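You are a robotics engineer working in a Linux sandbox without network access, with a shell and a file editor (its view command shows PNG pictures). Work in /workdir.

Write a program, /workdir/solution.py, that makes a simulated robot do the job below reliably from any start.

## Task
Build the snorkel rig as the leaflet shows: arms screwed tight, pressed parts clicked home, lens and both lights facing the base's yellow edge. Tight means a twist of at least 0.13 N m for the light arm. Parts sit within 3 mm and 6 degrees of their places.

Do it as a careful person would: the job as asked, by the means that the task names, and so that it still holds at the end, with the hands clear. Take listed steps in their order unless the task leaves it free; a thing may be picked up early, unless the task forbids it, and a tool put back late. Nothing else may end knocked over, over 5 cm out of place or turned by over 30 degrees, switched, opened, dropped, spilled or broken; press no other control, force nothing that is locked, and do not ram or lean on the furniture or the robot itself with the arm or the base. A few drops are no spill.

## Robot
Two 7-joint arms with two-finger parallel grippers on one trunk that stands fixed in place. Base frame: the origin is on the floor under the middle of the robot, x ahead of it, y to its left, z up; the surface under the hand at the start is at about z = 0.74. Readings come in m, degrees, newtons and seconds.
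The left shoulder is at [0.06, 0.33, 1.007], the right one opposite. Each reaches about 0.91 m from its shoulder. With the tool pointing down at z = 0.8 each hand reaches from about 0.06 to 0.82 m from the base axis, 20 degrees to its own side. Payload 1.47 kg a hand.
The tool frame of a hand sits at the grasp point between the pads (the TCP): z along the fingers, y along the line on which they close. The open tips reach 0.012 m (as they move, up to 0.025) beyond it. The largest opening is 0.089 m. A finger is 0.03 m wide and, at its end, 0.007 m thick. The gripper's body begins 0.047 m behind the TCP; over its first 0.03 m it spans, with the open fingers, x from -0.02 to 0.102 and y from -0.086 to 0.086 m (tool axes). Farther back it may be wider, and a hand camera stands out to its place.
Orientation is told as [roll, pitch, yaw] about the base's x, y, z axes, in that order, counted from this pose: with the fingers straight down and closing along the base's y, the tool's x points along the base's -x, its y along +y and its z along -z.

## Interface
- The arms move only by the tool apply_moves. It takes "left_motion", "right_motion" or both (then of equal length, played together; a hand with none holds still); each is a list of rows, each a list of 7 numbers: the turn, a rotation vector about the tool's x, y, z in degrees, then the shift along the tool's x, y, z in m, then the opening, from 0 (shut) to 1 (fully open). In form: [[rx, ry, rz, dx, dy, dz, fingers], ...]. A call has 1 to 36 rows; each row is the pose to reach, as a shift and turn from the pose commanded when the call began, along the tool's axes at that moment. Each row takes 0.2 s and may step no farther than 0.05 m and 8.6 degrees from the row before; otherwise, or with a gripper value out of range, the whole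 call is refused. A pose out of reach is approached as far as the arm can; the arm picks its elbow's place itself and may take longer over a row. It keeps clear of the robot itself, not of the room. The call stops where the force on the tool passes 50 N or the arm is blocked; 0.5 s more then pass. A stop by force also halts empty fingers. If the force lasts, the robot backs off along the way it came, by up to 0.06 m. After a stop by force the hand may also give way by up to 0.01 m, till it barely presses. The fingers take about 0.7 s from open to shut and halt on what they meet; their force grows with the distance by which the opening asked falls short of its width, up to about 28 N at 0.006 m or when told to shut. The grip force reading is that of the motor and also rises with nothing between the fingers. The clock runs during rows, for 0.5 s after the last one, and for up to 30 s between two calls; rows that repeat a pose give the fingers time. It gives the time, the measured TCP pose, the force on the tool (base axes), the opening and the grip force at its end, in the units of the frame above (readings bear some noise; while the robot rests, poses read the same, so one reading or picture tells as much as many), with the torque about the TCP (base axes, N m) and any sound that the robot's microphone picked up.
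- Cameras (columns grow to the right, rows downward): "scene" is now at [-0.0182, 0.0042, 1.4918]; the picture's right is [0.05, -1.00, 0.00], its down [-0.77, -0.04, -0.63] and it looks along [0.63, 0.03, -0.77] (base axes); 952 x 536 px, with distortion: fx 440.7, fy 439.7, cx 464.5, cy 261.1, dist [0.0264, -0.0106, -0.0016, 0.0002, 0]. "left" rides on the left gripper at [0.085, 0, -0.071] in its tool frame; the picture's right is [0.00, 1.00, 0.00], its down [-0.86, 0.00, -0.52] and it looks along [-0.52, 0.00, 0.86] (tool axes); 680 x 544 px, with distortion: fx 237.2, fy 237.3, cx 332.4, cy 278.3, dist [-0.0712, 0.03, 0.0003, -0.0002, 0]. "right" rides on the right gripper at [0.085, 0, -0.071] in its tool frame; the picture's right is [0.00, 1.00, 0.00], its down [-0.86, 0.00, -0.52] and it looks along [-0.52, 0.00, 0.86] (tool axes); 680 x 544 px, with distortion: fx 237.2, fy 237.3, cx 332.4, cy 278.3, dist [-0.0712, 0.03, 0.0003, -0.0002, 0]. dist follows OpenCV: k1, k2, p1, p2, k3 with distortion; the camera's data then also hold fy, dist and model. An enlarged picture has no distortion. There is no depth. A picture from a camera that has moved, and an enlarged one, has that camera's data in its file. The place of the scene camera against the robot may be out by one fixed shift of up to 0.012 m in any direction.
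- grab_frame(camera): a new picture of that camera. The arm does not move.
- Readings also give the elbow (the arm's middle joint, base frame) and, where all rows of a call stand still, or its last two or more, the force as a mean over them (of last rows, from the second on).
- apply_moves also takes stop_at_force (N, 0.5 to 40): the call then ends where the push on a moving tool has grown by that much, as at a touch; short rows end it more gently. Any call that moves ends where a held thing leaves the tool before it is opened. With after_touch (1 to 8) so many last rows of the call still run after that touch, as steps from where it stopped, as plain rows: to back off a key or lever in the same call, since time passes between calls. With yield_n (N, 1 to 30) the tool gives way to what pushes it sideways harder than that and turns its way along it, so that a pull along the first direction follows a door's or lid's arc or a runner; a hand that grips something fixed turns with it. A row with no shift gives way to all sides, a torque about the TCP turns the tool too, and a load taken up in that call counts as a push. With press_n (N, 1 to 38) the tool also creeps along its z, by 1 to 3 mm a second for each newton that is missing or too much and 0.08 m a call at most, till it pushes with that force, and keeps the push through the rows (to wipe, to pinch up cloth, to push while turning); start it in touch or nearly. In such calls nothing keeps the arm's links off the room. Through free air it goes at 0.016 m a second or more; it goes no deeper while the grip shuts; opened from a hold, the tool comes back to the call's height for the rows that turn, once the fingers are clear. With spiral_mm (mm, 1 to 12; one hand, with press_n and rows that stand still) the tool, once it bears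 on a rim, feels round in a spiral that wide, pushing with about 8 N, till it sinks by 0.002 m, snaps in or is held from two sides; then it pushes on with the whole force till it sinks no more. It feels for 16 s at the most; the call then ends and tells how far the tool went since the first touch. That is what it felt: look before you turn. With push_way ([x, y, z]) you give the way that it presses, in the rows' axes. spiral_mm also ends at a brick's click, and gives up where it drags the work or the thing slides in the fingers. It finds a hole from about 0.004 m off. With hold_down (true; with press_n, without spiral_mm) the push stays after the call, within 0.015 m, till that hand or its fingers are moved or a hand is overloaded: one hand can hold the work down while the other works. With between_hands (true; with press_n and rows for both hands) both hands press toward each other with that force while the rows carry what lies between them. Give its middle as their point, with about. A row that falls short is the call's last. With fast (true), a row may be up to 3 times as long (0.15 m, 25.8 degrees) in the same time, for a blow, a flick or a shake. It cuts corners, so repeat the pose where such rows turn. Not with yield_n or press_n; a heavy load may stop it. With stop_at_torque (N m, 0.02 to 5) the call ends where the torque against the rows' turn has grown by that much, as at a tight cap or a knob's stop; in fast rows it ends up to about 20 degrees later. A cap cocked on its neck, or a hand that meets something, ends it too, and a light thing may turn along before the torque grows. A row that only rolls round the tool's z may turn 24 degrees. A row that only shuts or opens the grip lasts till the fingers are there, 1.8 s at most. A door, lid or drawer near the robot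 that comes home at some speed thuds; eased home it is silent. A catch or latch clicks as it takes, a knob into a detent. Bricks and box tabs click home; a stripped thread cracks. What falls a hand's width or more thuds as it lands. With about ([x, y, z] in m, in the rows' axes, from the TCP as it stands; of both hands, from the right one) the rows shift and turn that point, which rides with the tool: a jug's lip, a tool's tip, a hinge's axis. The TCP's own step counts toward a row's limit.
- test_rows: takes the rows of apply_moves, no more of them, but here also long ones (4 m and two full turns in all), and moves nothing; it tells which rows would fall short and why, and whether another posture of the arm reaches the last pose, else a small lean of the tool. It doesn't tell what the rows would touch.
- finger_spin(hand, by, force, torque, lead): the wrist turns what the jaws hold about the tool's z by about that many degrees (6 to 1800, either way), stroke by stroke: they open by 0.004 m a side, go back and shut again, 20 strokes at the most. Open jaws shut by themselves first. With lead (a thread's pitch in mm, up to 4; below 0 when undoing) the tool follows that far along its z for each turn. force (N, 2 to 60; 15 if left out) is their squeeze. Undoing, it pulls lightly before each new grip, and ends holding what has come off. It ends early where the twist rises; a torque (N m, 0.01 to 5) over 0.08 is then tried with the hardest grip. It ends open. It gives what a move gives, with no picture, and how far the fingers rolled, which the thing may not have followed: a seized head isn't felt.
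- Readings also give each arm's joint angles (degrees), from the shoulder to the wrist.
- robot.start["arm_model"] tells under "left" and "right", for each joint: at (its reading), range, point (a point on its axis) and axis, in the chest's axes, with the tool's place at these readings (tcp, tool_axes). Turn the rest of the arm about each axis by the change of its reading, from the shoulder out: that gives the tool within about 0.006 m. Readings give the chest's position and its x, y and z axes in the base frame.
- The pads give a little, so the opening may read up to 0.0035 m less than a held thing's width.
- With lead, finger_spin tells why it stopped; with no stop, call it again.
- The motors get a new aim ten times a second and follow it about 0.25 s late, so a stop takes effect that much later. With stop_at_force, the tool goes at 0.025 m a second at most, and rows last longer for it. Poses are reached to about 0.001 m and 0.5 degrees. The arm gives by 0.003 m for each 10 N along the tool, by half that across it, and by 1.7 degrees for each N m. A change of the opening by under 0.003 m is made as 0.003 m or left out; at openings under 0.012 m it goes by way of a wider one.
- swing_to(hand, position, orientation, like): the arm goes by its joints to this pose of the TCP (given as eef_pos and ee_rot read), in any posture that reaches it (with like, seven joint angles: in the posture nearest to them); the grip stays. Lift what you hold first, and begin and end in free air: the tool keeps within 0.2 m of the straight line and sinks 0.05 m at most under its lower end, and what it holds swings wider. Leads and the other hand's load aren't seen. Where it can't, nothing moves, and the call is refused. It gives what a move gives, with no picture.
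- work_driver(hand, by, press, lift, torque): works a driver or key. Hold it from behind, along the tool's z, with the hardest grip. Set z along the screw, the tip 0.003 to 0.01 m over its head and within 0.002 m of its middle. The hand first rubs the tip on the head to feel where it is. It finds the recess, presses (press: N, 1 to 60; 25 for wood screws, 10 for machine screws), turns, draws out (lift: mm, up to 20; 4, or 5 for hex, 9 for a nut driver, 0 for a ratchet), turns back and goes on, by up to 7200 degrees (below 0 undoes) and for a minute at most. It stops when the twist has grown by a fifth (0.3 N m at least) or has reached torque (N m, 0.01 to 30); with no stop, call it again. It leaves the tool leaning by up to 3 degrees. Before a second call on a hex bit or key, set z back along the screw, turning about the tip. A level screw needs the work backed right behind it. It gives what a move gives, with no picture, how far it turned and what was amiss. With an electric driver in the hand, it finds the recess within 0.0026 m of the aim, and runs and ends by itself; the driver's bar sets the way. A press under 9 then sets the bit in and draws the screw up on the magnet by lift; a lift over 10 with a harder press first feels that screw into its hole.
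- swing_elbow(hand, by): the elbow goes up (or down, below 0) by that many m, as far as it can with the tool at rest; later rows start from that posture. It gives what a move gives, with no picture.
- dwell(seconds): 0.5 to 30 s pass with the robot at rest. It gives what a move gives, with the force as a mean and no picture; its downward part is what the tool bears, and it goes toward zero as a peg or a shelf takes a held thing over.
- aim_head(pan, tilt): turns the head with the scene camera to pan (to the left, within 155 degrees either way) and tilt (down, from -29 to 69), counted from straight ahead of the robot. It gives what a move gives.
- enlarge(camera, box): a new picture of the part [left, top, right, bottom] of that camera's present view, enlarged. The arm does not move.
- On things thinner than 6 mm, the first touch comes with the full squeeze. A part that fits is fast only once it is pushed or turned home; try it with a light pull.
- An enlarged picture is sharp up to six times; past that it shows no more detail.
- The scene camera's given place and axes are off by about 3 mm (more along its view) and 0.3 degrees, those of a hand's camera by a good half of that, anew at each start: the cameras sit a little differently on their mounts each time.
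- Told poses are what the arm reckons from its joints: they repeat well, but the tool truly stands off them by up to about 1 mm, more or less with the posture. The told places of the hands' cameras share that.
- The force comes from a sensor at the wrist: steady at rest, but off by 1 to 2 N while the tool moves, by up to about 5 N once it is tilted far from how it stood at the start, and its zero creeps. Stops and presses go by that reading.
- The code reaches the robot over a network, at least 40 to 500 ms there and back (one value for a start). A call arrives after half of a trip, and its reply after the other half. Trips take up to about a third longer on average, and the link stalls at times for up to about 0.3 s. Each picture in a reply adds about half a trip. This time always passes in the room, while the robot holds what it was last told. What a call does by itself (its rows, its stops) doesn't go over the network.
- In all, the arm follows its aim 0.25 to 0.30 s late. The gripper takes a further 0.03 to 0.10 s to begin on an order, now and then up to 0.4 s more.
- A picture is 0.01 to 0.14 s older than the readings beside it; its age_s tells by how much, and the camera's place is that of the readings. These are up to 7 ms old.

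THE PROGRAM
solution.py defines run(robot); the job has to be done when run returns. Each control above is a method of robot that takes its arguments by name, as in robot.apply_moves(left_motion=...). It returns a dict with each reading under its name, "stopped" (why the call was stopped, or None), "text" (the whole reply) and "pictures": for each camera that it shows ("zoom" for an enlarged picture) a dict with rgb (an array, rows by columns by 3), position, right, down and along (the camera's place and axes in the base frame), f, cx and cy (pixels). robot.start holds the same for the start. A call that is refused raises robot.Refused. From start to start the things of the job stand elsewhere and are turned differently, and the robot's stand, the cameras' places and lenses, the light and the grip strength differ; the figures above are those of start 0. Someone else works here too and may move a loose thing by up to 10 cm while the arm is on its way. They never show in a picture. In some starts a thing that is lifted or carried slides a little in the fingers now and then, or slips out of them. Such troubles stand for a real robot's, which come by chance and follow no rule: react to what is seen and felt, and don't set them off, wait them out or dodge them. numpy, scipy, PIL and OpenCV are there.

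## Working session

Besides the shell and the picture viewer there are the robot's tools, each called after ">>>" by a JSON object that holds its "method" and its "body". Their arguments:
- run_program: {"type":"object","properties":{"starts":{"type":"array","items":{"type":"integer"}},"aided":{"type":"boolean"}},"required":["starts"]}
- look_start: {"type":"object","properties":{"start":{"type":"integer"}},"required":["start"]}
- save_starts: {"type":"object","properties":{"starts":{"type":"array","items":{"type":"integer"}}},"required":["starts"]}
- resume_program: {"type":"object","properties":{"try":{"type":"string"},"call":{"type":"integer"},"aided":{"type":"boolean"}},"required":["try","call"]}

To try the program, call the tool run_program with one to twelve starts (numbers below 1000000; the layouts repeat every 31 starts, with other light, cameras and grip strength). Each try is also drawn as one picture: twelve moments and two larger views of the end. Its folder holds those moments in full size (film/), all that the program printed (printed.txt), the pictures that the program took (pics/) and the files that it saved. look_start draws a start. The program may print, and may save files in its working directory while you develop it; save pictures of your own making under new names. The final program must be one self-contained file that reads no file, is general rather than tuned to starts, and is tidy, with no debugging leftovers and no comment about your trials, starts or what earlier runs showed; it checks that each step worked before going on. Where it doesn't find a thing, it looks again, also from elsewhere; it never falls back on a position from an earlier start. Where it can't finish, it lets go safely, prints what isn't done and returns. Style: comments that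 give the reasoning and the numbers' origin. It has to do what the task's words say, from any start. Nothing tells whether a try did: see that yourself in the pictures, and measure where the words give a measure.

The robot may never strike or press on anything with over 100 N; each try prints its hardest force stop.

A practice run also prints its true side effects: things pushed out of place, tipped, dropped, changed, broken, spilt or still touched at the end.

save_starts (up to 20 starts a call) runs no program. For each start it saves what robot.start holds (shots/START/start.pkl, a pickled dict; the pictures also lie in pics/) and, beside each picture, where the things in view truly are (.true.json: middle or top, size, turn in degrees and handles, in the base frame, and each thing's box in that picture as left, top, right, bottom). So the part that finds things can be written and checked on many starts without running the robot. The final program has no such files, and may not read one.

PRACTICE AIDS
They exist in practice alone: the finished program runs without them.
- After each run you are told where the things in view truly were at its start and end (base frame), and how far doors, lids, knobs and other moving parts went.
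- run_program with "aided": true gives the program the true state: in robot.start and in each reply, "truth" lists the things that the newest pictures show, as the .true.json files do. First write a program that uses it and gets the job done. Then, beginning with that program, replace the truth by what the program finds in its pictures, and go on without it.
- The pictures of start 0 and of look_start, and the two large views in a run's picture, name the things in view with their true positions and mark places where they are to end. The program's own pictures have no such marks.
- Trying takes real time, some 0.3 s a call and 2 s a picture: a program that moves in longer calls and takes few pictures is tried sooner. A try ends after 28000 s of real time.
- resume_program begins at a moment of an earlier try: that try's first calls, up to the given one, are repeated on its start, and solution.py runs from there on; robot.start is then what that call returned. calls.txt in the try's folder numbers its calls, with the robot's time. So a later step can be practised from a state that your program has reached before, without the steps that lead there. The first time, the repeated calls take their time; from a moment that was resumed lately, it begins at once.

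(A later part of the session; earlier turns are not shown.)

```bash
cd /workdir && W=150 dev/nt 016_start0 016_start38 016_start34 016_start17 016_start44 016_start1
```

```text
## 016_start0
14c14 SEEK far 17s housing:0.63 #1
130c76 == camera [-8 0 14.8]
145c85 LOW inspect camera r d[0 0 0]r[0 0 0] 0.03 n2 #16
163c86 TROUBLE the camera isn't where it was
163c86 == camera [-8 0 14.8]
166c92 SEEK far 1s camera:0.66 [676.8 -365.8 740 ]y-95.6l0.0 err[-1.9 -0.8 0.2]y-1t0/0 #17
363c211 == bar [0 0 95.5]
412c233 SLID hold bar w10.0 d[1.2 -0.4 2.8]r[1 0.4 -1.7] [0.49 0.88] err[1.1 -0.5 0.6]y-0t1/0 #52
849c410 == level [0 0 104]
866c421 TROUBLE the level has moved
866c421 == level [0 0 104]
868c427 SEEK far 0s level:0.91 [526.6 -332.1 740 ]y-0.0l0.0 moved16 err[-1.4 -2.1 0.3]t0/0 #100
882c435 TROUBLE the level has moved
882c435 == level [0 0 104]
885c441 SEEK far 0s level:0.91 [526.6 -332.1 740 ]y-0.0l0.0 moved18 err[-1.4 -2.1 0.3]t0/0 #103
896c448 TROUBLE the level has moved
896c448 == level [0 0 104]
900c455 SEEK far 0s level:0.91 [526.6 -332.1 740 ]y-0.0l0.0 moved18 err[-1.4 -2.1 0.3]t0/0 #106
911c462 TROUBLE the level has moved
911c462 == level [0 0 104]
914c468 SEEK far 0s level:0.91 [526.6 -332.1 740 ]y-0.0l0.0 moved16 err[-1.4 -2.1 0.3]t0/0 #109
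926c475 TROUBLE the level has moved
926c475 == level [0 0 104]
929c481 SEEK far 0s level:0.91 [526.6 -332.1 740 ]y-0.0l0.0 moved23 err[-1.4 -2.1 0.3]t0/0 #112
940c488 TROUBLE the level has moved
940c488 == level [0 0 104]
943c494 SEEK far 0s level:0.91 [526.6 -332.1 740 ]y-0.0l0.0 moved17 err[-1.4 -2.1 0.3]t0/0 #115
954c501 TROUBLE the level has moved
954c501 == level [0 0 104]
957c507 SEEK far 0s level:0.91 [526.6 -332.1 740 ]y-0.0l0.0 moved16 err[-1.4 -2.1 0.3]t0/0 #118
966c513 LOW inspect level r d[0.3 0 0.7]r[0 -0.2 0 ] 0.5 n2 err[0.7 -0.7 1.5]t0/0 #120
998c526 apply r SPIRAL d[-1.9 0 0.5] F[-0.9, 0.6, 1.4] Tz-0.01 w26.0 sank
1007c535 == light [-100 0 207.5]
1062c572 STUCK
1088c595 == light [100 0 207.5]
1151c634 END cpu191
## 016_start38
13c14 SEEK far 16s rest:0.00 #1
599c273 == float [-100 0 120]
626c292 LOW rig d[-0.2 -1.9 -1.4]r[0.1 0.2 0 ] met0.48/23 err[0.2 -1.2 0.1]y-0t0/0 #68
803c386 == level [0 0 104]
817c396 LOW inspect level r d[-5.5 1 -11.7]r[2.7 -30.2 0.9] 0.41 n2 #94
820c397 TROUBLE the level isn't where it was
820c397 == level [0 0 104]
824c403 SEEK far 0s level:0.87 [703.1 -522.2 740 ]y0.0l0.0 err[4.1 -4.2 0.3]t0/0 #95
851c418 SLID hold level w25.7 d[-0.6 -0.1 8.2]r[0.1 -24.9 0.2] [0.41 0.57] err[-2.2 -0.8 -7.8]t1/25 #98
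872c427 LOW inspect level r d[0.2 -0.3 -0.3]r[0.1 -0.1 0 ] 0.0 n1 err[0.2 0.8 -0.1]t0/0 #102
872c427 TROUBLE the level isn't where it was
872c427 == level [0 0 104]
877c433 SEEK far 0s level:0.00 #103
877c433 HUNT level
883c437 LOW verify level absent d[-0.3 0.2 -2.7]r[0 0 0.1] [0 0 1] #104
886c440 SEEK near 0s level:0.91 [399.5 -1.7 740 ]y0.0l0.0 err[-0.5 -0.7 0.3]t0/0 #105
923c467 LOW verify level seated d[0.4 0.8 -0.3]r[-0.3 0 0.2] [0.49 0.49 1 ] err[0.8 -0.6 -0.7]t0/0 #111
923c467 == light [-100 0 207.5]
1021c532 SLID hold light w62.0 d[0.2 0 2.5]r[-0.2 -7.4 -0.3] [0.67 0.91] err[-0.4 -1 0.8]y1t1/7 #124
1039c542 apply l SPIRAL d[1 2.4 0.4] F[0.2, -0.6, 0.6] Tz0.07 w62.0 sank
1048c551 == light [100 0 207.5]
1068c563 TROUBLE the light slipped out of the hand
1068c563 == light [100 0 207.5]
1071c569 SEEK far 1s light:0.85 [414.4 -123.3 750.7]y-57.6l76.8 #133
1116c597 END cpu171
## 016_start34
12c14 SEEK far 14s #1
83c46 == cartridge [33.2 0 14.8]
107c62 SLID hold cartridge w28.9 d[3 -0.2 9.2]r[-0.7 -8.8 -0.7] [0.76 0.9 ] err[-2.7 -0.1 -7.4]y1t1/9 #11
146c87 SLID hold cartridge w28.9 d[6.2 -0.3 4.4]r[-0.6 -10.9 -0.3] [0.77 0.92] err[2.8 1.2 -3.5]y-0t0/11 #18
163c97 apply l SPIRAL d[-1.3 -1.1 25.1] F[0.8, -0.2, 0.0] Tz-0.09 w28.9 sank
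164c98 STUCK
188c111 apply l SPIRAL d[-4 3.6 21.4] F[1.2, -0.2, -0.1] Tz-0.07 w28.9 sank
189c112 STUCK
210c125 apply l SPIRAL d[-2.5 -0.5 21.9] F[-1.5, -1.2, 0.6] Tz-0.05 w28.9 sank
212c126 STUCK
216c130 TROUBLE the cartridge doesn't go in
216c130 == cartridge [33.2 0 14.8]
233c146 SEEK far 0s cartridge:0.95 [400.9 -202 747.5]y-59.5l91.7 moved14 err[-1.8 -3.3 0.7]t90/92 #32
308c189 == camera [-8 0 14.8]
345c211 apply r SPIRAL d[0.3 -1.2 11.1] F[-0.5, 2.0, -2.4] Tz-0.01 w30.4 sank
354c218 == lid [0 0 47.2]
394c240 apply r SPIRAL d[-1.9 -1.7 1.2] F[0.5, 1.2, 1.3] Tz0.04 w44.8 sank
403c248 == filter [-8 -26.6 14.4]
441c270 apply r SPIRAL d[2.3 1.2 -0.3] F[-0.2, -0.3, 0.8] Tz0.0 w4.9 sank
527c326 == bar [0 0 95.5]
573c347 SLID hold bar w9.9 d[1.3 -0.2 2.4]r[-0.1 -6.4 -0.4] [0.74 0.85] err[1.1 -1.1 2 ]y0t3/6 #77
947c491 == float [-100 0 162]
978c506 NOGO l [391 9 802]y135l[-28 -28] 11s q[-39 34 73 143 -132 22 102] at [393 8 808]y135l[-28 -28] the left hand was stopped on its way
978c506 TROUBLE the left hand was stopped on its way
978c506 == float [-100 0 162]
980c508 NOGO l [391 9 802]y135l[-28 -28] 1s q[-39 36 73 143 -134 23 103] at [395 5 809]y135l[-29 -29] the left hand was stopped on its way
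980c508 TROUBLE the left hand was stopped on its way
980c508 == float [-100 0 162]
983c512 SHORT l [387 10 799]y135l[-28 -28] for [391 9 802]y135l[-28 -28] [-38 36 72 144 -133 23 102]
983c512 NOGO l [391 9 802]y135l[-28 -28] 3s q[-38 36 72 144 -133 23 102] at [387 10 799]y135l[-28 -28] 
984c514 NOGO l [393 -288 802]y120l[-35 -20] 1s q[-36 36 71 143 -131 24 101] at [388 4 800]y135l[-28 -28] the left hand was stopped on its way
984c514 TROUBLE the left hand was stopped on its way
984c514 == float [-100 0 162]
985c516 NOGO l [393 -288 802]y120l[-35 -20] 1s q[-29 38 70 140 -128 25 99] at [381 -36 806]y131l[-30 -27] the left hand was stopped on its way
985c516 TROUBLE the left hand was stopped on its way
1167c634 == light [100 0 207.5]
1234c677 SLID hold light w61.9 d[-2.1 0 2.2]r[-0.2 -6.5 -0.2] [0.71 0.87] err[0.3 -0.5 0.9]y0t0/6 #150
1256c687 apply r SPIRAL d[2.9 0.6 1.7] F[1.2, -0.3, 1.4] Tz-0.05 w61.9 sank
1275c699 END cpu193
## 016_start17
16c14 SEEK far 18s grip:0.62 rest:0.62 #1
44c18 == housing [0 0 11]
90c40 LOW inspect housing r d[0.2 0.6 -0.6]r[-0.2 0.1 0.1] 0.34 n1 err[0.2 -0.4 -0.6]y0t0/0 #6
90c40 TROUBLE the housing isn't where it was
90c40 == housing [0 0 11]
115c46 SEEK far 15s housing:0.00 #7
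115c46 HUNT housing
139c49 LOW verify housing loose d[-0.7 0.4 5.9]r[2.9 -0.6 0 ] [0.51 0.51 1 ] #8
149c53 LOW inspect housing r [490.9 -8.7 755.5]y-93.2l9.5 d[0.8 -0.3 -2.5]r[-0.5 -6.6 0.2] 0.48 n2 #9
149c53 TROUBLE the housing isn't where it was
149c53 == housing [0 0 11]
157c59 SEEK far 12s housing:0.00 #10
157c59 HUNT housing
176c62 LOW verify housing absent d[-0.6 -0.1 4.9]r[2.4 -0.5 0.1] [0.48 0.5 1 ] #11
187c67 SEEK near 33s housing:0.59 [366.4 177.6 740 ]y-119.9l0.1 err[0.8 -0.2 0 ]y0t0/0 #12
255c93 == cartridge [33.2 0 14.8]
300c114 apply r SPIRAL d[-0.6 -2 -0.3] F[-0.1, -0.2, 0.8] Tz0.0 w28.9 sank
532c241 == bar [0 0 95.5]
560c255 LOW inspect bar l d[-0.1 0.8 0 ]r[-0.8 -0.4 -0.2] 0.56 n3 err[0 -0.7 0.5]y-0t0/1 #58
1038c416 == level [0 0 104]
1052c425 LOW inspect level r d[0.8 0 1.7]r[0 0 0] 0.58 n2 err[0.9 -0.3 2.5]t0/0 #101
1087c444 == light [-100 0 207.5]
1161c483 SLID hold light w61.9 d[0.5 0.1 -0.1]r[-0.4 17.2 -0.5] [0.66 0.74] #113
1222c518 STUCK
1248c536 STUCK
1275c554 STUCK
1277c555 TROUBLE the light doesn't go in
1345c591 == light [100 0 207.5]
1405c620 END cpu257
## 016_start44
13c14 SEEK far 19s filter:0.65 housing:0.65 #1
191c115 == filter [-8 -26.6 14.4]
239c141 apply r SPIRAL d[1.9 -1.1 -0.5] F[0.1, 0.0, 0.8] Tz0.0 w4.8 sank
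340c198 == bar [0 0 95.5]
395c228 LOW inspect bar r [439.5 119.7 739.9]y-179.9l0.0 d[0 0 0]r[0 0 0] 0.58 n2 err[-4.5 0.7 0.4]y1t0/0 #51
863c411 == level [0 0 104]
906c434 apply r SPIRAL d[-0.2 -0.3 -0.1] F[-0.9, -0.8, 1.0] Tz0.02 w25.6 sank
990c497 == light [100 0 207.5]
1075c550 END cpu156
## 016_start1
16c14 SEEK far 23s #1
48c17 == housing [0 0 11]
79c34 SLID hold housing w38.1 d[-1.1 0 5.5]r[0.1 -0.6 -0.1] [0.6 0.8] err[2.2 -0.5 0.9]y0t0/1 #5
145c71 == cartridge [33.2 0 14.8]
187c92 apply r SPIRAL d[-0.2 -1 -1.3] F[0.6, 0.2, 0.7] Tz0.0 w28.8 sank
943c420 == level [0 0 104]
986c442 apply r SPIRAL d[-0.8 -0.3 1 ] F[0.8, 1.1, 0.9] Tz0.01 w25.6 sank
1093c506 == light [100 0 207.5]
1169c550 SLID hold light w62.1 d[0.9 0.1 2.9]r[-0.4 -7.2 -0.9] [0.63 0.92] #125
1191c558 apply r SPIRAL d[-0.9 4.3 4.5] F[0.8, 1.7, 1.6] Tz0.09 w62.1 sank
1193c559 STUCK
1197c565 SLID hold light w62.1 d[3.4 0 1.8]r[0.1 1 0.5] [0.58 0.93] #131
1231c583 END cpu156
```

View /workdir/runs/016_start38/film.png

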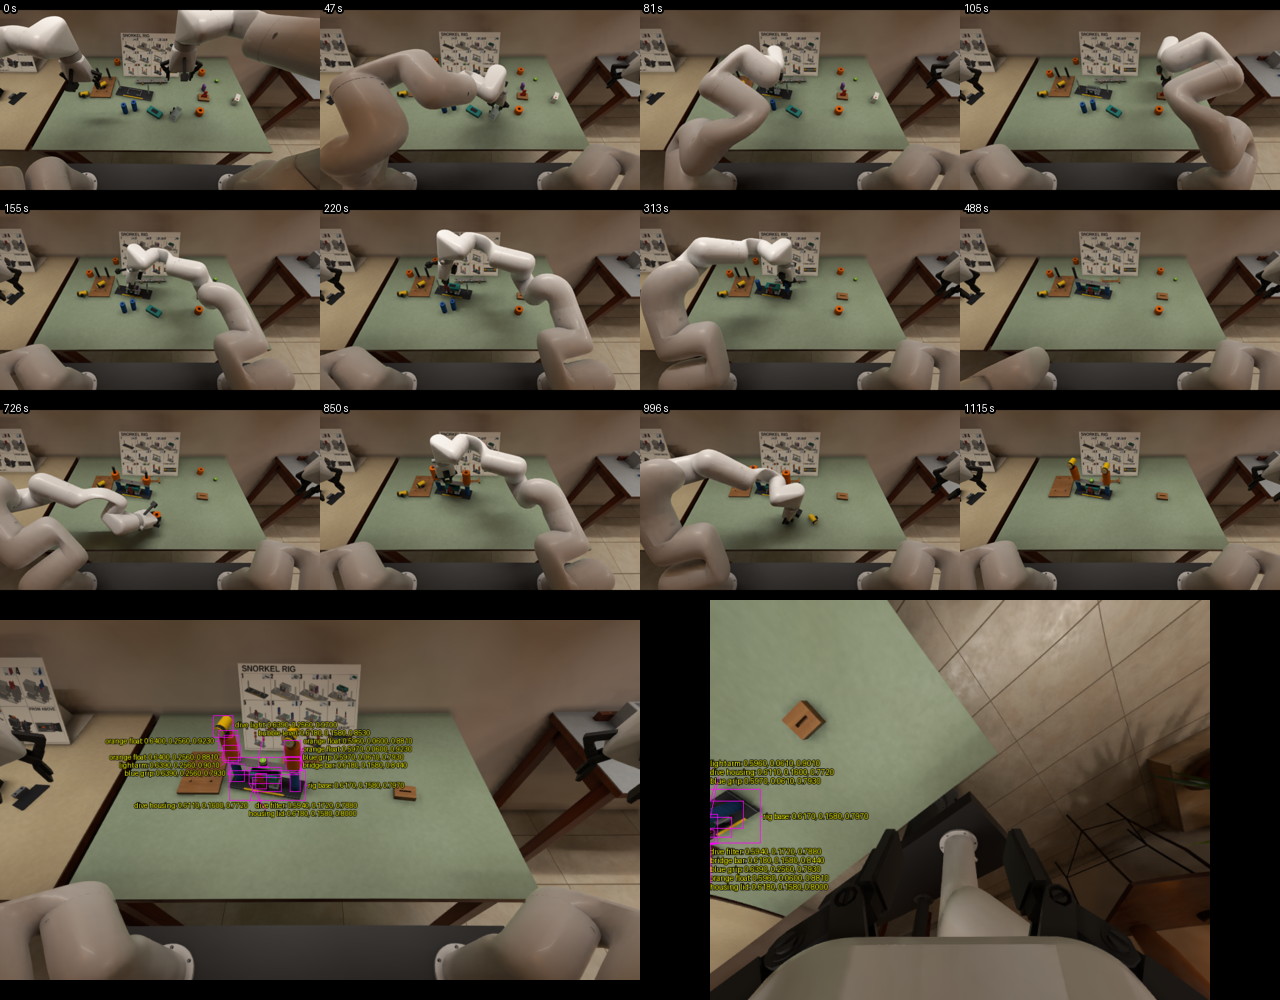

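```bash
cd /workdir && ls && wc -l src/*.py && ls runs | tail -20 && cat dev/mk dev/nt
```

```text
dev
pics
runs
shots
solution.py
src
start0
    10 src/00_head.py
   238 src/10_shapes.py
   332 src/15_parts.py
   185 src/20_fit.py
   161 src/25_find.py
   253 src/28_bench.py
    83 src/29_camera.py
   219 src/30_hand.py
   205 src/40_plan.py
   518 src/50_work.py
  2204 total
010_start1
010_start4
011_start1
012_start1
013_start0
013_start1
013_start2
013_start4
013_start5
013_start6
014_start4
014_start5
015_start0
015_start4
016_start0
016_start1
016_start17
016_start34
016_start38
016_start44
#!/bin/bash
cd /workdir && python3 dev/mkexp.py 99 "$@" dev/trace.py && python3 dev/names.py
#!/bin/bash
# nt RUN...: notable lines only
for r in "$@"; do echo "## $r"; W=${W:-170} /workdir/dev/lg $r | awk '/=====/{h=$0; sub(/ cpu.*/,"",h); sub(/=====/,"==",h); next} /TROUBLE|STUCK|SLID|LOW|SEEK|HUNT|NOGO|UNREACH|SHORT|REFUSED|EXC|END|spiral|thud|Error|error/{if(h){print h; h=""}; print}' | sed "s/{'press_n': [0-9], 'spiral_mm': 3}/SPIRAL/; s/it sank and bears again, or is held from two sides/sank/"; done
```

```bash
cd /workdir && cat src/50_work.py
```

```text
# ----------------------------------------------------------------------------------------------
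# The work
# ----------------------------------------------------------------------------------------------

CATCH = 3 * MM  # a catch holds a part up by under 2 mm, a rim that it has missed by over 5 mm
ATTEMPTS = 8  # at one seat; a slip or a moved part costs one each


class Builder:
    def __init__(self, robot):
        self.robot, self.bench = robot, Bench()
        self.hands = [Hand(robot, name) for name in ("left", "right")]
        self.head = self.last_overview = None
        self.barred = []  # (hand, tool pose) pairs that have failed for the present seat

    # ---- Moving about

    def travel(self, hand, goal, purpose, opening=None):
        """Takes a hand through free air to a pose, once the other is home; tells whether it got there.

        If it doesn't, or couldn't go on to the pose that is the purpose of it, that one is barred.
        """
        cloud = self.bench.cloud()
        cramped = opening and opening > hand.opening + MM and clearance(hand, hand.aim, opening, cloud) < 3 * MM
        self.park(None if cramped else hand)
        if opening:
            hand.set_opening(opening)
        poses = find_way(hand, goal, cloud)
        if poses and hand.reaches([*poses, purpose]) and hand.follow(poses):
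            return True
        self.barred.append((hand, purpose))
        return False

    def park(self, but=None):
        for hand in self.hands:
            if hand is not but and distance(hand.aim, hand.home) > 0.02:
                poses = find_way(hand, hand.home, self.bench.cloud())
                arrived = poses and hand.follow(poses)
                if not arrived and hand.aim[2, 3] < hand.home[2, 3]:
                    hand.grope((hand.home[2, 3] - hand.aim[2, 3]) * UP, 0.005)
                if not arrived or np.abs(hand.joints - HOME_JOINTS).max() > 45:
                    hand.swing_home()

    def hover(self, points, hands=None):
        """Brings an empty hand's camera to where it looks down on these points; gives that hand, or None."""
        middle, cloud = points.mean(0), self.bench.cloud()
        tall = [body for body in self.bench.bodies() if body[0].gap(carry(inverse(body[1]), [middle])) > 0.01]
        options = []
        for hand, roll, height, nearer in itertools.product(hands or self.hands, range(-120, 121, 30),
                                                            (0.1, 0.16, 0.24), (0, 0.06, 0.12)):
            axes = tool_axes(hand.bearing(middle) + 180 + roll)
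            inward = unit((hand.shoulder - middle) * (1, 1, 0))
            T = pose(middle + height * UP - 0.04 * axes[:, 0] + nearer * inward, axes)
            if np.isfinite(hand.effort(T)):
                unseen = 1 - hand.camera.frame(T).shows(points[::max(1, len(points) // 40)], tall).mean()
                options.append((hand.effort(T) + 8 * (height + nearer) + 4 * unseen, hand, T))
        roomy = (option for option in sorted(options, key=first) if clearance(*option[1:], WIDEST, cloud) > 0.02)
        for _, hand, T in itertools.islice(roomy, 0, 20, 4):
            if self.travel(hand, T, T, WIDEST):
                return hand
        return None

    # ---- Looking

    def overview(self, fine):
        """The table from the head, with both hands out of the way: in one picture, or finer in four."""
        self.park()
        self.head.whole.blockers = [hand.upper_arm() for hand in self.hands]
        zone = level_grid((0.2, 1.11), (-0.75, 0.76), 0.1).reshape(-1, 3)
        if self.bench.rim is not None:
            zone = np.vstack([np.c_[self.bench.rim, np.full(4, z)] for z in (TABLE_Z, TABLE_Z + 0.05)])
        view = self.head.panorama(zone) if fine else self.head.look(zone)
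        self.last_overview = Finder(view, self.head.table_rgb, np.array([0.6, 0, TABLE_Z]))
        return self.last_overview

    def survey(self):
        """Checks with the head that each thing is still at its place, and seeks those that aren't."""
        bench = self.bench
        sought = bench.review(self.overview(fine=False)) + bench.missing()
        if sought:
            finder, before = self.overview(fine=True), bench.base.pose
            if bench.base in sought:
                bench.seek(finder, [bench.base], FROM_AFAR)
                # With parts on it the base's two ends look alike, but a shove doesn't turn it right round.
                if angle_between(bench.base.pose, before) > 90:
                    bench.base.lay(bench.base.pose @ upright(0, 0, 0, 180))
            bench.seek(finder, [thing for thing in sought if thing is not bench.base], FROM_AFAR)

    def inspect(self, hand, thing, radius=0.025):
        """Takes a loose thing's exact pose from the hand camera; it may be about radius from where it was."""
        middle = thing.middle
        view = hand.camera.look(carry(thing.pose, thing.kind.rough.hull), radius)
        if self.bench.pin_down(hand.camera.finder(view, middle), thing, radius) < FOUND:
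            self.bench.mistaken.append((thing.kind, middle))
            thing.lay(None)
            thing.last = middle
            raise Trouble(f"the {thing.kind.name} isn't where it was")

    def hunt(self, thing, seat=None):
        """Seeks with the hands' cameras what the head can't make out: at its seat, where its colour shows,
        where it was lost, round the rig that may hide it, and then all over the table."""
        bench, kind, finder = self.bench, thing.kind, self.last_overview
        if seat and (hand := self.hover(carry(seat.pose(bench), kind.rough.hull))):
            if self.verify(hand, thing, seat, felt=False):
                return
        places = list(finder.seeds(kind, finder.rivals(kind, bench.bodies()), bench.rim)[:2])
        places += [] if thing.last is None else [thing.last]
        places += [] if thing is bench.base else list(carry(bench.base.pose, [(0, 0.1, 0), (0, -0.1, 0)]))
        grid = level_grid((0.34, 0.8), (-0.6, 0.61), 0.2).reshape(-1, 3)
        places += sorted(grid[bench.inland(grid) > 0.04], key=lambda place: np.linalg.norm(place - (places or grid)[0]))
        for place in places:
            patch = level_grid(*[(-0.1, 0.11)] * 2, 0.05, 0).reshape(-1, 3) + (*place[:2], TABLE_Z + 0.03)
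            if hand := self.hover(patch):
                bench.seek(hand.camera.finder(hand.camera.look(patch, 0.05), patch.mean(0)), [thing], FROM_NEAR)
                if thing.loose is not None:
                    return
        raise Trouble(f"the {kind.name} is nowhere to be seen")

    def measure_hold(self, hand, views=()):
        """Takes from the hand camera how the part sits in the jaws; tells whether it has slid much."""
        kind, tool, before, others = hand.held.kind, hand.aim, hand.hold, self.bench.bodies()
        views = [hand.camera.look(carry(tool @ before, kind.rough.hull), 0.015), *views]
        if kind.soft:
            fingers = [(finger_shape(round(hand.width / MM)), tool)]
            views = [view.narrowed(hand.opening / hand.width).place(view.pose, fingers) for view in views]
        finder = hand.camera.finder(views[0], carry(tool @ before, kind.shape.middle))
        pads = np.array([0, 0, tip_reach(hand.width) - 0.005])
        # One view hardly tells how far off a small part is, so the grasp's word stands unless the part has slid;
        # even then the pads fix it along their closing line and against two of its turns.
        gripped = stiffness((0.4, 0.4, 0.7), (0.15, 0.3, 0.1), tool[:3, :3])
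        sliding = stiffness((0.7, 4, 1.5), (2, 0.4, 2), tool[:3, :3])

        def fitted(spread, swivel=0, aside=0, slide=0):
            T = tool @ nudged(before, np.r_[0, np.radians(swivel), 0, aside * MM, 0, slide * MM], pads)
            T, _ = fit(views, [(kind.shape, T)], spread, 3 * MM, others)
            return finder.score(kind, T, others)[0], inverse(tool) @ T

        def beyond(hold, millimetres, degrees):
            slip = offset_from(hold, before, pads)
            return np.linalg.norm(slip[3:]) > millimetres * MM or np.linalg.norm(slip[:3]) > np.radians(degrees)

        score, hold = fitted(gripped)
        if score < 0.8 or beyond(hold, 1.5, 2):
            slid = max((fitted(sliding, *start) for start in
                        itertools.product((0, -10, 10, -22, 22), (0, -5, 5), (0, 5, 10))), key=first)
            if slid[0] > score + (-0.02 if beyond(hold, 1.5, 2) else 0.08):
                score, hold = slid
        if score < 0.35:
            raise Trouble(f"the {kind.name} can't be made out in the hand")
        hand.hold = hold
        if beyond(hold, 3, 3):
            hand.firmness = max(hand.firmness - offset_from(hold, before, pads)[5], MM)
        return beyond(hold, 3, 3)

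    def locate_rig(self, views, others):
        """Takes the base's pose from all that is mounted on it, since a press may have shifted it."""
        bench = self.bench
        flat = upright(*bench.base.pose[:2, 3], TABLE_Z, yaw_of(bench.base.pose))
        rig = [(bench.base.kind.shape, flat), *bench.riders(bench.base, flat)]
        others = [*others, *(thing.body for thing in bench.placed(bench.base) if thing.seat is None)]
        spread, best = stiffness((0.1, 0.1, 1.5), (3, 3, 0.5)), (flat, 0.0)
        # Its 3 mm walls can hold a fit that is one edge out, above all along the base, where few edges tell.
        near = np.array([0 * X, X, -X, 2 * X, -2 * X, Y, -Y]) * 3 * MM
        for good, shifts in ((1, near), (0.55, level_grid(*[(-9 * MM, 10 * MM)] * 2, 6 * MM, 0).reshape(-1, 3))):
            if best[1] < good:
                found = best_fit(views, rig, shifts @ flat[:3, :3].T, spread, 4 * MM, others)
                best = max(best, found, key=lambda result: result[1])
        if best[1] < 0.3:
            raise Trouble("the base isn't where it was")
        bench.base.lay(best[0])

    def set_up(self):
        """Clears the head's view, learns where everything is, and sets the three cameras right."""
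        bench, base = self.bench, self.bench.base
        for hand in self.hands:
            if self.head is None:
                hand.camera.calibrate()
                hand.move(shifted(hand.aim, UP * max(0.0, 1.05 - hand.aim[2, 3])))
                hand.swing_home()
        self.robot.aim_head(pan=0, tilt=52)
        self.head = Camera(self.robot, "scene", self.robot.grab_frame(camera="scene")["pictures"]["scene"])
        finder = self.overview(fine=True)
        bench.find_table(finder)
        bench.seek(finder, [thing for thing in bench.things if thing.kind.name != "leaflet"], FROM_AFAR)

        # The head's camera may be out by 12 mm. A hand's look at the base sets it right, and all that it saw.
        if base.pose is None:
            self.hunt(base)
        if not (hand := self.hover(carry(base.pose, base.kind.rough.hull))):
            raise Trouble("no hand gets over the base")
        self.inspect(hand, base)
        view, told = finder.view, finder.view.pose
        shifts = level_grid(*[(-12 * MM, 13 * MM)] * 2, 6 * MM, 0).reshape(-1, 3)
        T, _ = best_fit([view], [base.body], shifts, stiffness(0.2, 8), 5 * MM, bench.bodies(base))
        true = self.head.whole.place(base.pose @ inverse(T) @ told).pose
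        for thing in bench.placed(base):
            pixel = view.place(told).project(thing.middle)
            thing.lay(shifted(thing.pose, view.place(true).on_level(pixel, thing.middle[2])[0] - thing.middle))

    # ---- Taking and leaving

    def choose(self, seat):
        """The nearest part that has a route to this seat, with that route; failing that, what is in its way."""
        bench = self.bench
        loose = sorted((thing for thing in bench.all(seat.kind.name) if thing.loose is not None),
                       key=lambda thing: distance(thing.pose, seat.pose(bench)))
        near = [other for other in bench.placed(bench.base, *bench.all(*FURNITURE)) for thing in loose[:1]
                if other.seat is None and 0 < np.linalg.norm(other.middle - thing.middle) < 0.12]
        for thing, goal in [*zip(loose, itertools.repeat(seat)), *zip(near, itertools.repeat(None))]:
            route = Route(bench, self.hands, thing, goal, barred=self.barred)
            if route.found:
                return thing, route
        self.barred = []
        raise Trouble(f"no grasp takes the {seat.kind.name} home")

    def take(self, thing, route):
        """Shuts the route's hand on a loose thing; tells whether it did, or has first to plan anew."""
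        hand, kind = route.hand, thing.kind
        # How an askew thing lies takes two views to tell, and its grasp's own view may be a poor one.
        if not thing.views and self.bench.rested(thing, thing.pose) is None:
            points = carry(thing.pose, kind.rough.hull)
            if looker := self.hover(points, [hand]) or self.hover(points):
                self.inspect(looker, thing)
                return False
        thing.lay(route.start, thing.views)
        planned = route.start @ route.grasp
        if not self.travel(hand, backed(planned, STANDOFF), planned, route.width + JAW_ROOM):
            return False
        self.inspect(hand, thing)
        grasp = thing.pose @ route.grasp
        if distance(grasp, planned) > 0.008 or angle_between(grasp, planned) > 6:
            return False
        hand.move(backed(grasp, 0.04))
        hand.unloaded = hand.force
        try:
            if hand.grope(0.0375 * grasp[:3, 2], 0.004):
                self.barred.append((hand, grasp))
                raise Trouble(f"the hand met something over the {kind.name}")
            self.inspect(hand, thing, 0.008)
            if distance(thing.pose @ route.grasp, grasp) > 0.005 or angle_between(thing.pose @ route.grasp, grasp) > 8:
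                raise Trouble(f"the {kind.name} has moved")
            grasp = thing.pose @ route.grasp
            hand.play([*hand.steps([grasp]), grasp])
            if hand.load()[2] > 3:
                hand.bear(0)
            hand.set_opening(0)
            if abs(hand.opening - route.width) > min(0.005, route.width / 2):
                hand.set_opening(route.width + JAW_ROOM)
                thing.views = []
                raise Trouble(f"the jaws missed the {kind.name}")
        except Trouble:
            hand.move(backed(hand.aim, STANDOFF), metres=0.02)
            raise
        hand.held, hand.hold = thing, inverse(hand.aim) @ thing.pose
        hand.width, hand.firmness = route.width, route.firm
        thing.lay(None)
        return True

    def lift(self, hand, least):
        """Draws the held part straight up, by least or till it is clear of all else.

        No part weighs 2 N, so with 4 N something hangs on it: then it goes back and is let go.
        """
        thing, start, cloud = hand.held, hand.aim, self.bench.cloud()
        for height in np.arange(least, least + 0.125, 0.01):
            if thing.kind.rough.gap(carry(inverse(shifted(start, height * UP) @ hand.hold), cloud)).min() > 3 * MM:
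                break
        for _ in range(5):
            touched = hand.feel((start[2, 3] + height - hand.aim[2, 3]) * UP, 0.005, 4.5)
            if not touched and hand.load()[2] > -4:
                return
            if hand.load()[2] < -4:
                break
        hand.grope((start[2, 3] - hand.aim[2, 3]) * UP, 0.002)
        thing.lay(hand.aim @ hand.hold)
        self.barred.append((hand, start))
        self.let_go(hand)
        raise Trouble(f"the {thing.kind.name} is caught")

    def let_go(self, hand, room=RELEASE):
        hand.held = None
        hand.set_opening(hand.width + room)
        hand.move(backed(hand.aim, 0.05), metres=0.015)

    def put_down(self, hand, place):
        """Stands the held thing on the table, unless it has slid so much that this has to be planned anew."""
        thing, tool = hand.held, place @ inverse(hand.hold)
        if not self.travel(hand, shifted(tool, 0.025 * UP), tool):
            return
        with contextlib.suppress(Trouble):  # what can't be made out is lowered by feel alone
            if self.measure_hold(hand):
                return
        hand.move(shifted(place @ inverse(hand.hold), 0.02 * UP), metres=0.015)
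        if not hand.grope(-0.016 * UP, 0.004):
            hand.grope(-0.006 * UP, 0.001)
        thing.lay(place)
        self.let_go(hand, JAW_ROOM)
        self.inspect(hand, thing, 0.015)

    def clear_hands(self):
        """Puts down whatever is held: in a stable way if that can be done, else as it hangs."""
        for hand, attempt in itertools.product(self.hands, range(8)):
            if thing := hand.held:
                route, spots = Route(self.bench, self.hands, thing, None, hand, self.barred), self.bench.free_spots()
                if route.found:
                    self.put_down(hand, route.end)
                elif spots:
                    place = spots[attempt % len(spots)]
                    self.put_down(hand, thing.kind.lying((hand.aim @ hand.hold)[:3, :3], *place))
        if any(hand.held for hand in self.hands):
            raise Trouble("there is nowhere to put a part down")

    # ---- Mounting

    def lookout(self, hand, seat, tool):
        """The pose near a seat from which the camera sees most of its mouth past the held part."""
        bench, load = self.bench, (hand.held.kind.rough, hand.hold)
        receiver, cloud = seat.receiver.thing if seat.receiver else bench.base, bench.cloud()
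        over = shifted(tool, (seat.travel + 0.02) * UP)
        room = min(0.01, clearance(hand, over, hand.opening, cloud, load)) - MM

        def merit(T):
            if not np.isfinite(hand.effort(T)) or clearance(hand, T, hand.opening, cloud, load) < room:
                return -np.inf
            others = [(hand.held.kind.shape, T @ hand.hold), *bench.bodies(receiver)]
            points, _, weight, _ = hand.camera.frame(T).edges_of(*receiver.body, others, seat.zone(bench))
            nearest = np.linalg.norm(points[:, None] - seat.zone(bench)[0], axis=2).argmin(1)
            return np.bincount(nearest, weight, len(seat.mouths)).min()
        ahead = unit(tool[:3, 0] * (1, 1, 0))
        return max([over, *(shifted(over, turn(UP, a) @ ahead * 0.035) for a in range(90, 271, 45))], key=merit)

    def sight(self, hand, seat):
        """Measures the part in the hand and its seat with the same camera; tells whether the part has slid."""
        bench, kind = self.bench, hand.held.kind
        mouths, span = seat.zone(bench)
        wide = hand.camera.look(carry(bench.base.pose, bench.base.kind.rough.hull), 0.01)
        close = [hand.camera.look(np.vstack([mouth - span * UP / 2, mouth]), 0.8 * span) for mouth in mouths]
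        slid = self.measure_hold(hand, close)
        load = (kind.shape, hand.aim @ hand.hold)
        self.locate_rig([wide, *close], [load])
        receiver = seat.receiver.thing if seat.receiver else bench.base
        nominal = bench.base.pose @ seat.receiver.place if seat.receiver else bench.base.pose
        T, met = fit(close, [receiver.body], stiffness((0.15, 0.15, 0.5), (1, 1, 0.3)), 2 * MM,
                     [load, *bench.bodies(receiver)], nominal, seat.zone(bench))
        if met > 0.35 and seat.receiver:
            receiver.seat = inverse(bench.base.pose) @ T
        elif met > 0.35:
            receiver.lay(T)
        return slid

    def insert(self, hand, seat, level):
        """Lowers the part till the hand is at this level; tells whether it got as far as the catch or thread.

        A light touch stops it first. Then it pushes harder, as a chamfer or a snug fit may ask, and if that
        doesn't help it feels round once, lightly, since 7 N sideways would drag the base.
        """
        enough, may_spiral = seat.travel - 2.5 * MM if seat.fixing == "screw" else CATCH, True
        for force in (4, *[9] * 7):
            before = hand.pose[2, 3] - level
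            hand.feel(-(before + 2.5 * MM) * UP, force=force)
            if hand.pose[2, 3] - level < enough:
                return True
            if before - (hand.pose[2, 3] - level) > MM:
                hand.bear(0)
            elif may_spiral:
                may_spiral = False
                why = hand.play([hand.aim] * 3, press_n=5, spiral_mm=3, push_way=(-UP @ hand.aim[:3, :3]).tolist())
                if re.search("slid|drag", str(why)):
                    break
            else:
                break
        return False

    def press(self, hand):
        """Presses harder step by step till the catch clicks, as push fits take 6 to 30 N; tells whether it holds."""
        for push in (7, 13, 19, 25, 30, 34):
            if not hand.clicked:
                hand.bear(push)
        hand.bear(0)
        if hand.clicked:
            return True
        # No click was heard, so a pull has to tell; 4 N is too little to raise the base.
        hand.bear(-4)
        hand.bear(-4)
        holds = hand.load()[2] < -3
        hand.bear(0)
        return holds

    def screw(self, hand, seat, level):
        """Runs an arm down its thread; tells whether it came tight, and at the bottom."""
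        axis = seat.pose(self.bench)[:3, 3]
        # The wrist turns about the tool's own axis, so that is where the arm has to be.
        if np.hypot(*hand.hold[:2, 3]) > 1.5 * MM or lean_of(hand.hold @ pose(rotation=HANGING)) > 2:
            hand.set_opening(hand.width + RELEASE)
            hand.move(pose((*axis[:2], hand.aim[2, 3]), tool_axes(yaw_and_lean(hand.aim)[0])))
        start = hand.pose[2, 3]
        tight = any(hand.spin(1440) for _ in range(3))
        # The thread takes three turns. Tight within the first, it has started askew.
        if tight and start - level > CATCH and start - hand.pose[2, 3] < THREAD_LEAD * MM:
            hand.spin(-540)
            return False
        return tight

    def drive(self, hand, seat, level):
        """Takes the held part down into its seat, makes it fast and lets go; False if it sticks, still held."""
        thing, base, start, hand.clicked = hand.held, self.bench.base, hand.aim, False
        if not self.insert(hand, seat, level):
            return False
        # The part has found the seat, so that is where the rig is, whether it was misjudged or has been dragged.
        base.lay(shifted(base.pose, (hand.pose - start)[:3, 3] * (1, 1, 0)))
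        if seat.fixing == "press" and not self.press(hand):
            return False
        felt = seat.fixing != "screw" or self.screw(hand, seat, level)
        thing.last = hand.aim[:3, 3]
        self.let_go(hand)
        self.verify(hand, thing, seat, felt)
        if seat.thing is None:
            raise Trouble(f"the {thing.kind.name} isn't home")
        return True

    def mount(self, hand, seat, end):
        """Puts the held part in its seat, unless it has slid so much that this has to be planned anew."""
        bench = self.bench
        spin = inverse(seat.pose(bench)) @ end
        for _ in range(3):
            tool = seat.pose(bench) @ spin @ inverse(hand.hold)
            if not self.travel(hand, self.lookout(hand, seat, tool), tool) or self.sight(hand, seat):
                return
            tool = seat.pose(bench) @ spin @ inverse(hand.hold)
            hand.move(*(shifted(tool, (seat.travel + over) * UP) for over in (0.015, 0.003)), metres=0.015)
            hand.unloaded = hand.force
            if self.drive(hand, seat, tool[2, 3]):
                return
            self.lift(hand, tool[2, 3] + seat.travel + 0.015 - hand.aim[2, 3])
        self.barred.append((hand, tool))
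        raise Trouble(f"the {seat.kind.name} doesn't go in")

    def verify(self, hand, thing, seat, felt):
        """Looks whether a part is in its seat, on its way in, or not there; tells whether it was seen.

        If it was felt to go home, a poor sight of it will do; what has to be made fast counts only then.
        """
        bench, kind = self.bench, thing.kind
        home, others = seat.pose(bench), bench.bodies(thing)
        hull = carry(home, kind.rough.hull)
        view = hand.camera.look(np.vstack([hull, hull + min(seat.travel, 0.03) * UP]), 0.012)
        finder = hand.camera.finder(view, hull.mean(0))

        def fitted(rise):
            T, _ = fit([view], [(kind.shape, shifted(home, rise * UP))], stiffness((1, 1, 3), (0.4, 0.4, 3)), 4 * MM, others)
            return finder.score(kind, T, others)[0] - 0.1 * (rise > 0), T
        score, T = fitted(0)
        if score < 0.75:
            score, T = max(map(fitted, np.arange(0, seat.travel + 0.005, 0.005)), key=first)
        if score < (0.25 if felt else FOUND):
            return False
        rise = (T - home)[2, 3] if felt else seat.rise(bench, T)
        if felt if seat.fixing else rise < 4 * MM:
            thing.seat, seat.thing = inverse(bench.base.pose) @ home, thing
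        else:
            thing.lay(T, [finder])
        return True

    def fill(self, seat):
        """Brings a part to this seat, by way of the table where it has to; each turn of the loop plans anew."""
        bench, goal = self.bench, seat
        self.clear_hands()
        self.survey()
        for thing in bench.missing():
            if thing.kind is seat.kind and seat.thing is None:
                self.hunt(thing, seat)
        for _ in range(30):
            if seat.thing:
                return
            if hand := next((hand for hand in self.hands if hand.held), None):
                route = Route(bench, self.hands, hand.held, goal, hand, self.barred)
                if not route.found:
                    break
                if route.final:
                    self.mount(hand, seat, route.end)
                else:
                    self.put_down(hand, route.end)
                continue
            thing, route = self.choose(seat)
            hand, goal = route.hand, route.seat
            if self.take(thing, route):
                # A part that is already part of the way in is driven on from there.
                rise = seat.rise(bench, hand.aim @ hand.hold) if goal else np.inf
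                if rise > seat.mouths[0, 2] - 2 * MM or not self.drive(hand, seat, hand.aim[2, 3] - rise):
                    self.lift(hand, LIFT)
        if seat.thing is None:
            raise Trouble(f"no way takes the {seat.kind.name} home")

    def persist(self, step, *arguments):
        """Takes a step up again after each trouble; gives the last one if it never got through."""
        self.barred, self.bench.mistaken, trouble = [], [], None
        for _ in range(ATTEMPTS):
            try:
                return step(*arguments)
            except (Trouble, self.robot.Refused) as error:
                trouble = error
        return trouble

    def build(self):
        seats = leaflet_seats()
        trouble = self.persist(self.set_up)
        for seat in seats:
            trouble = trouble or self.persist(self.fill, seat)
        self.persist(self.clear_hands)
        self.persist(self.park)
        if trouble:
            print(f"Stopped: {trouble}. Not mounted:", ", ".join(seat.kind.name for seat in seats if not seat.thing))
        else:
            print("The snorkel rig is built.")


def run(robot):
    Builder(robot).build()
```

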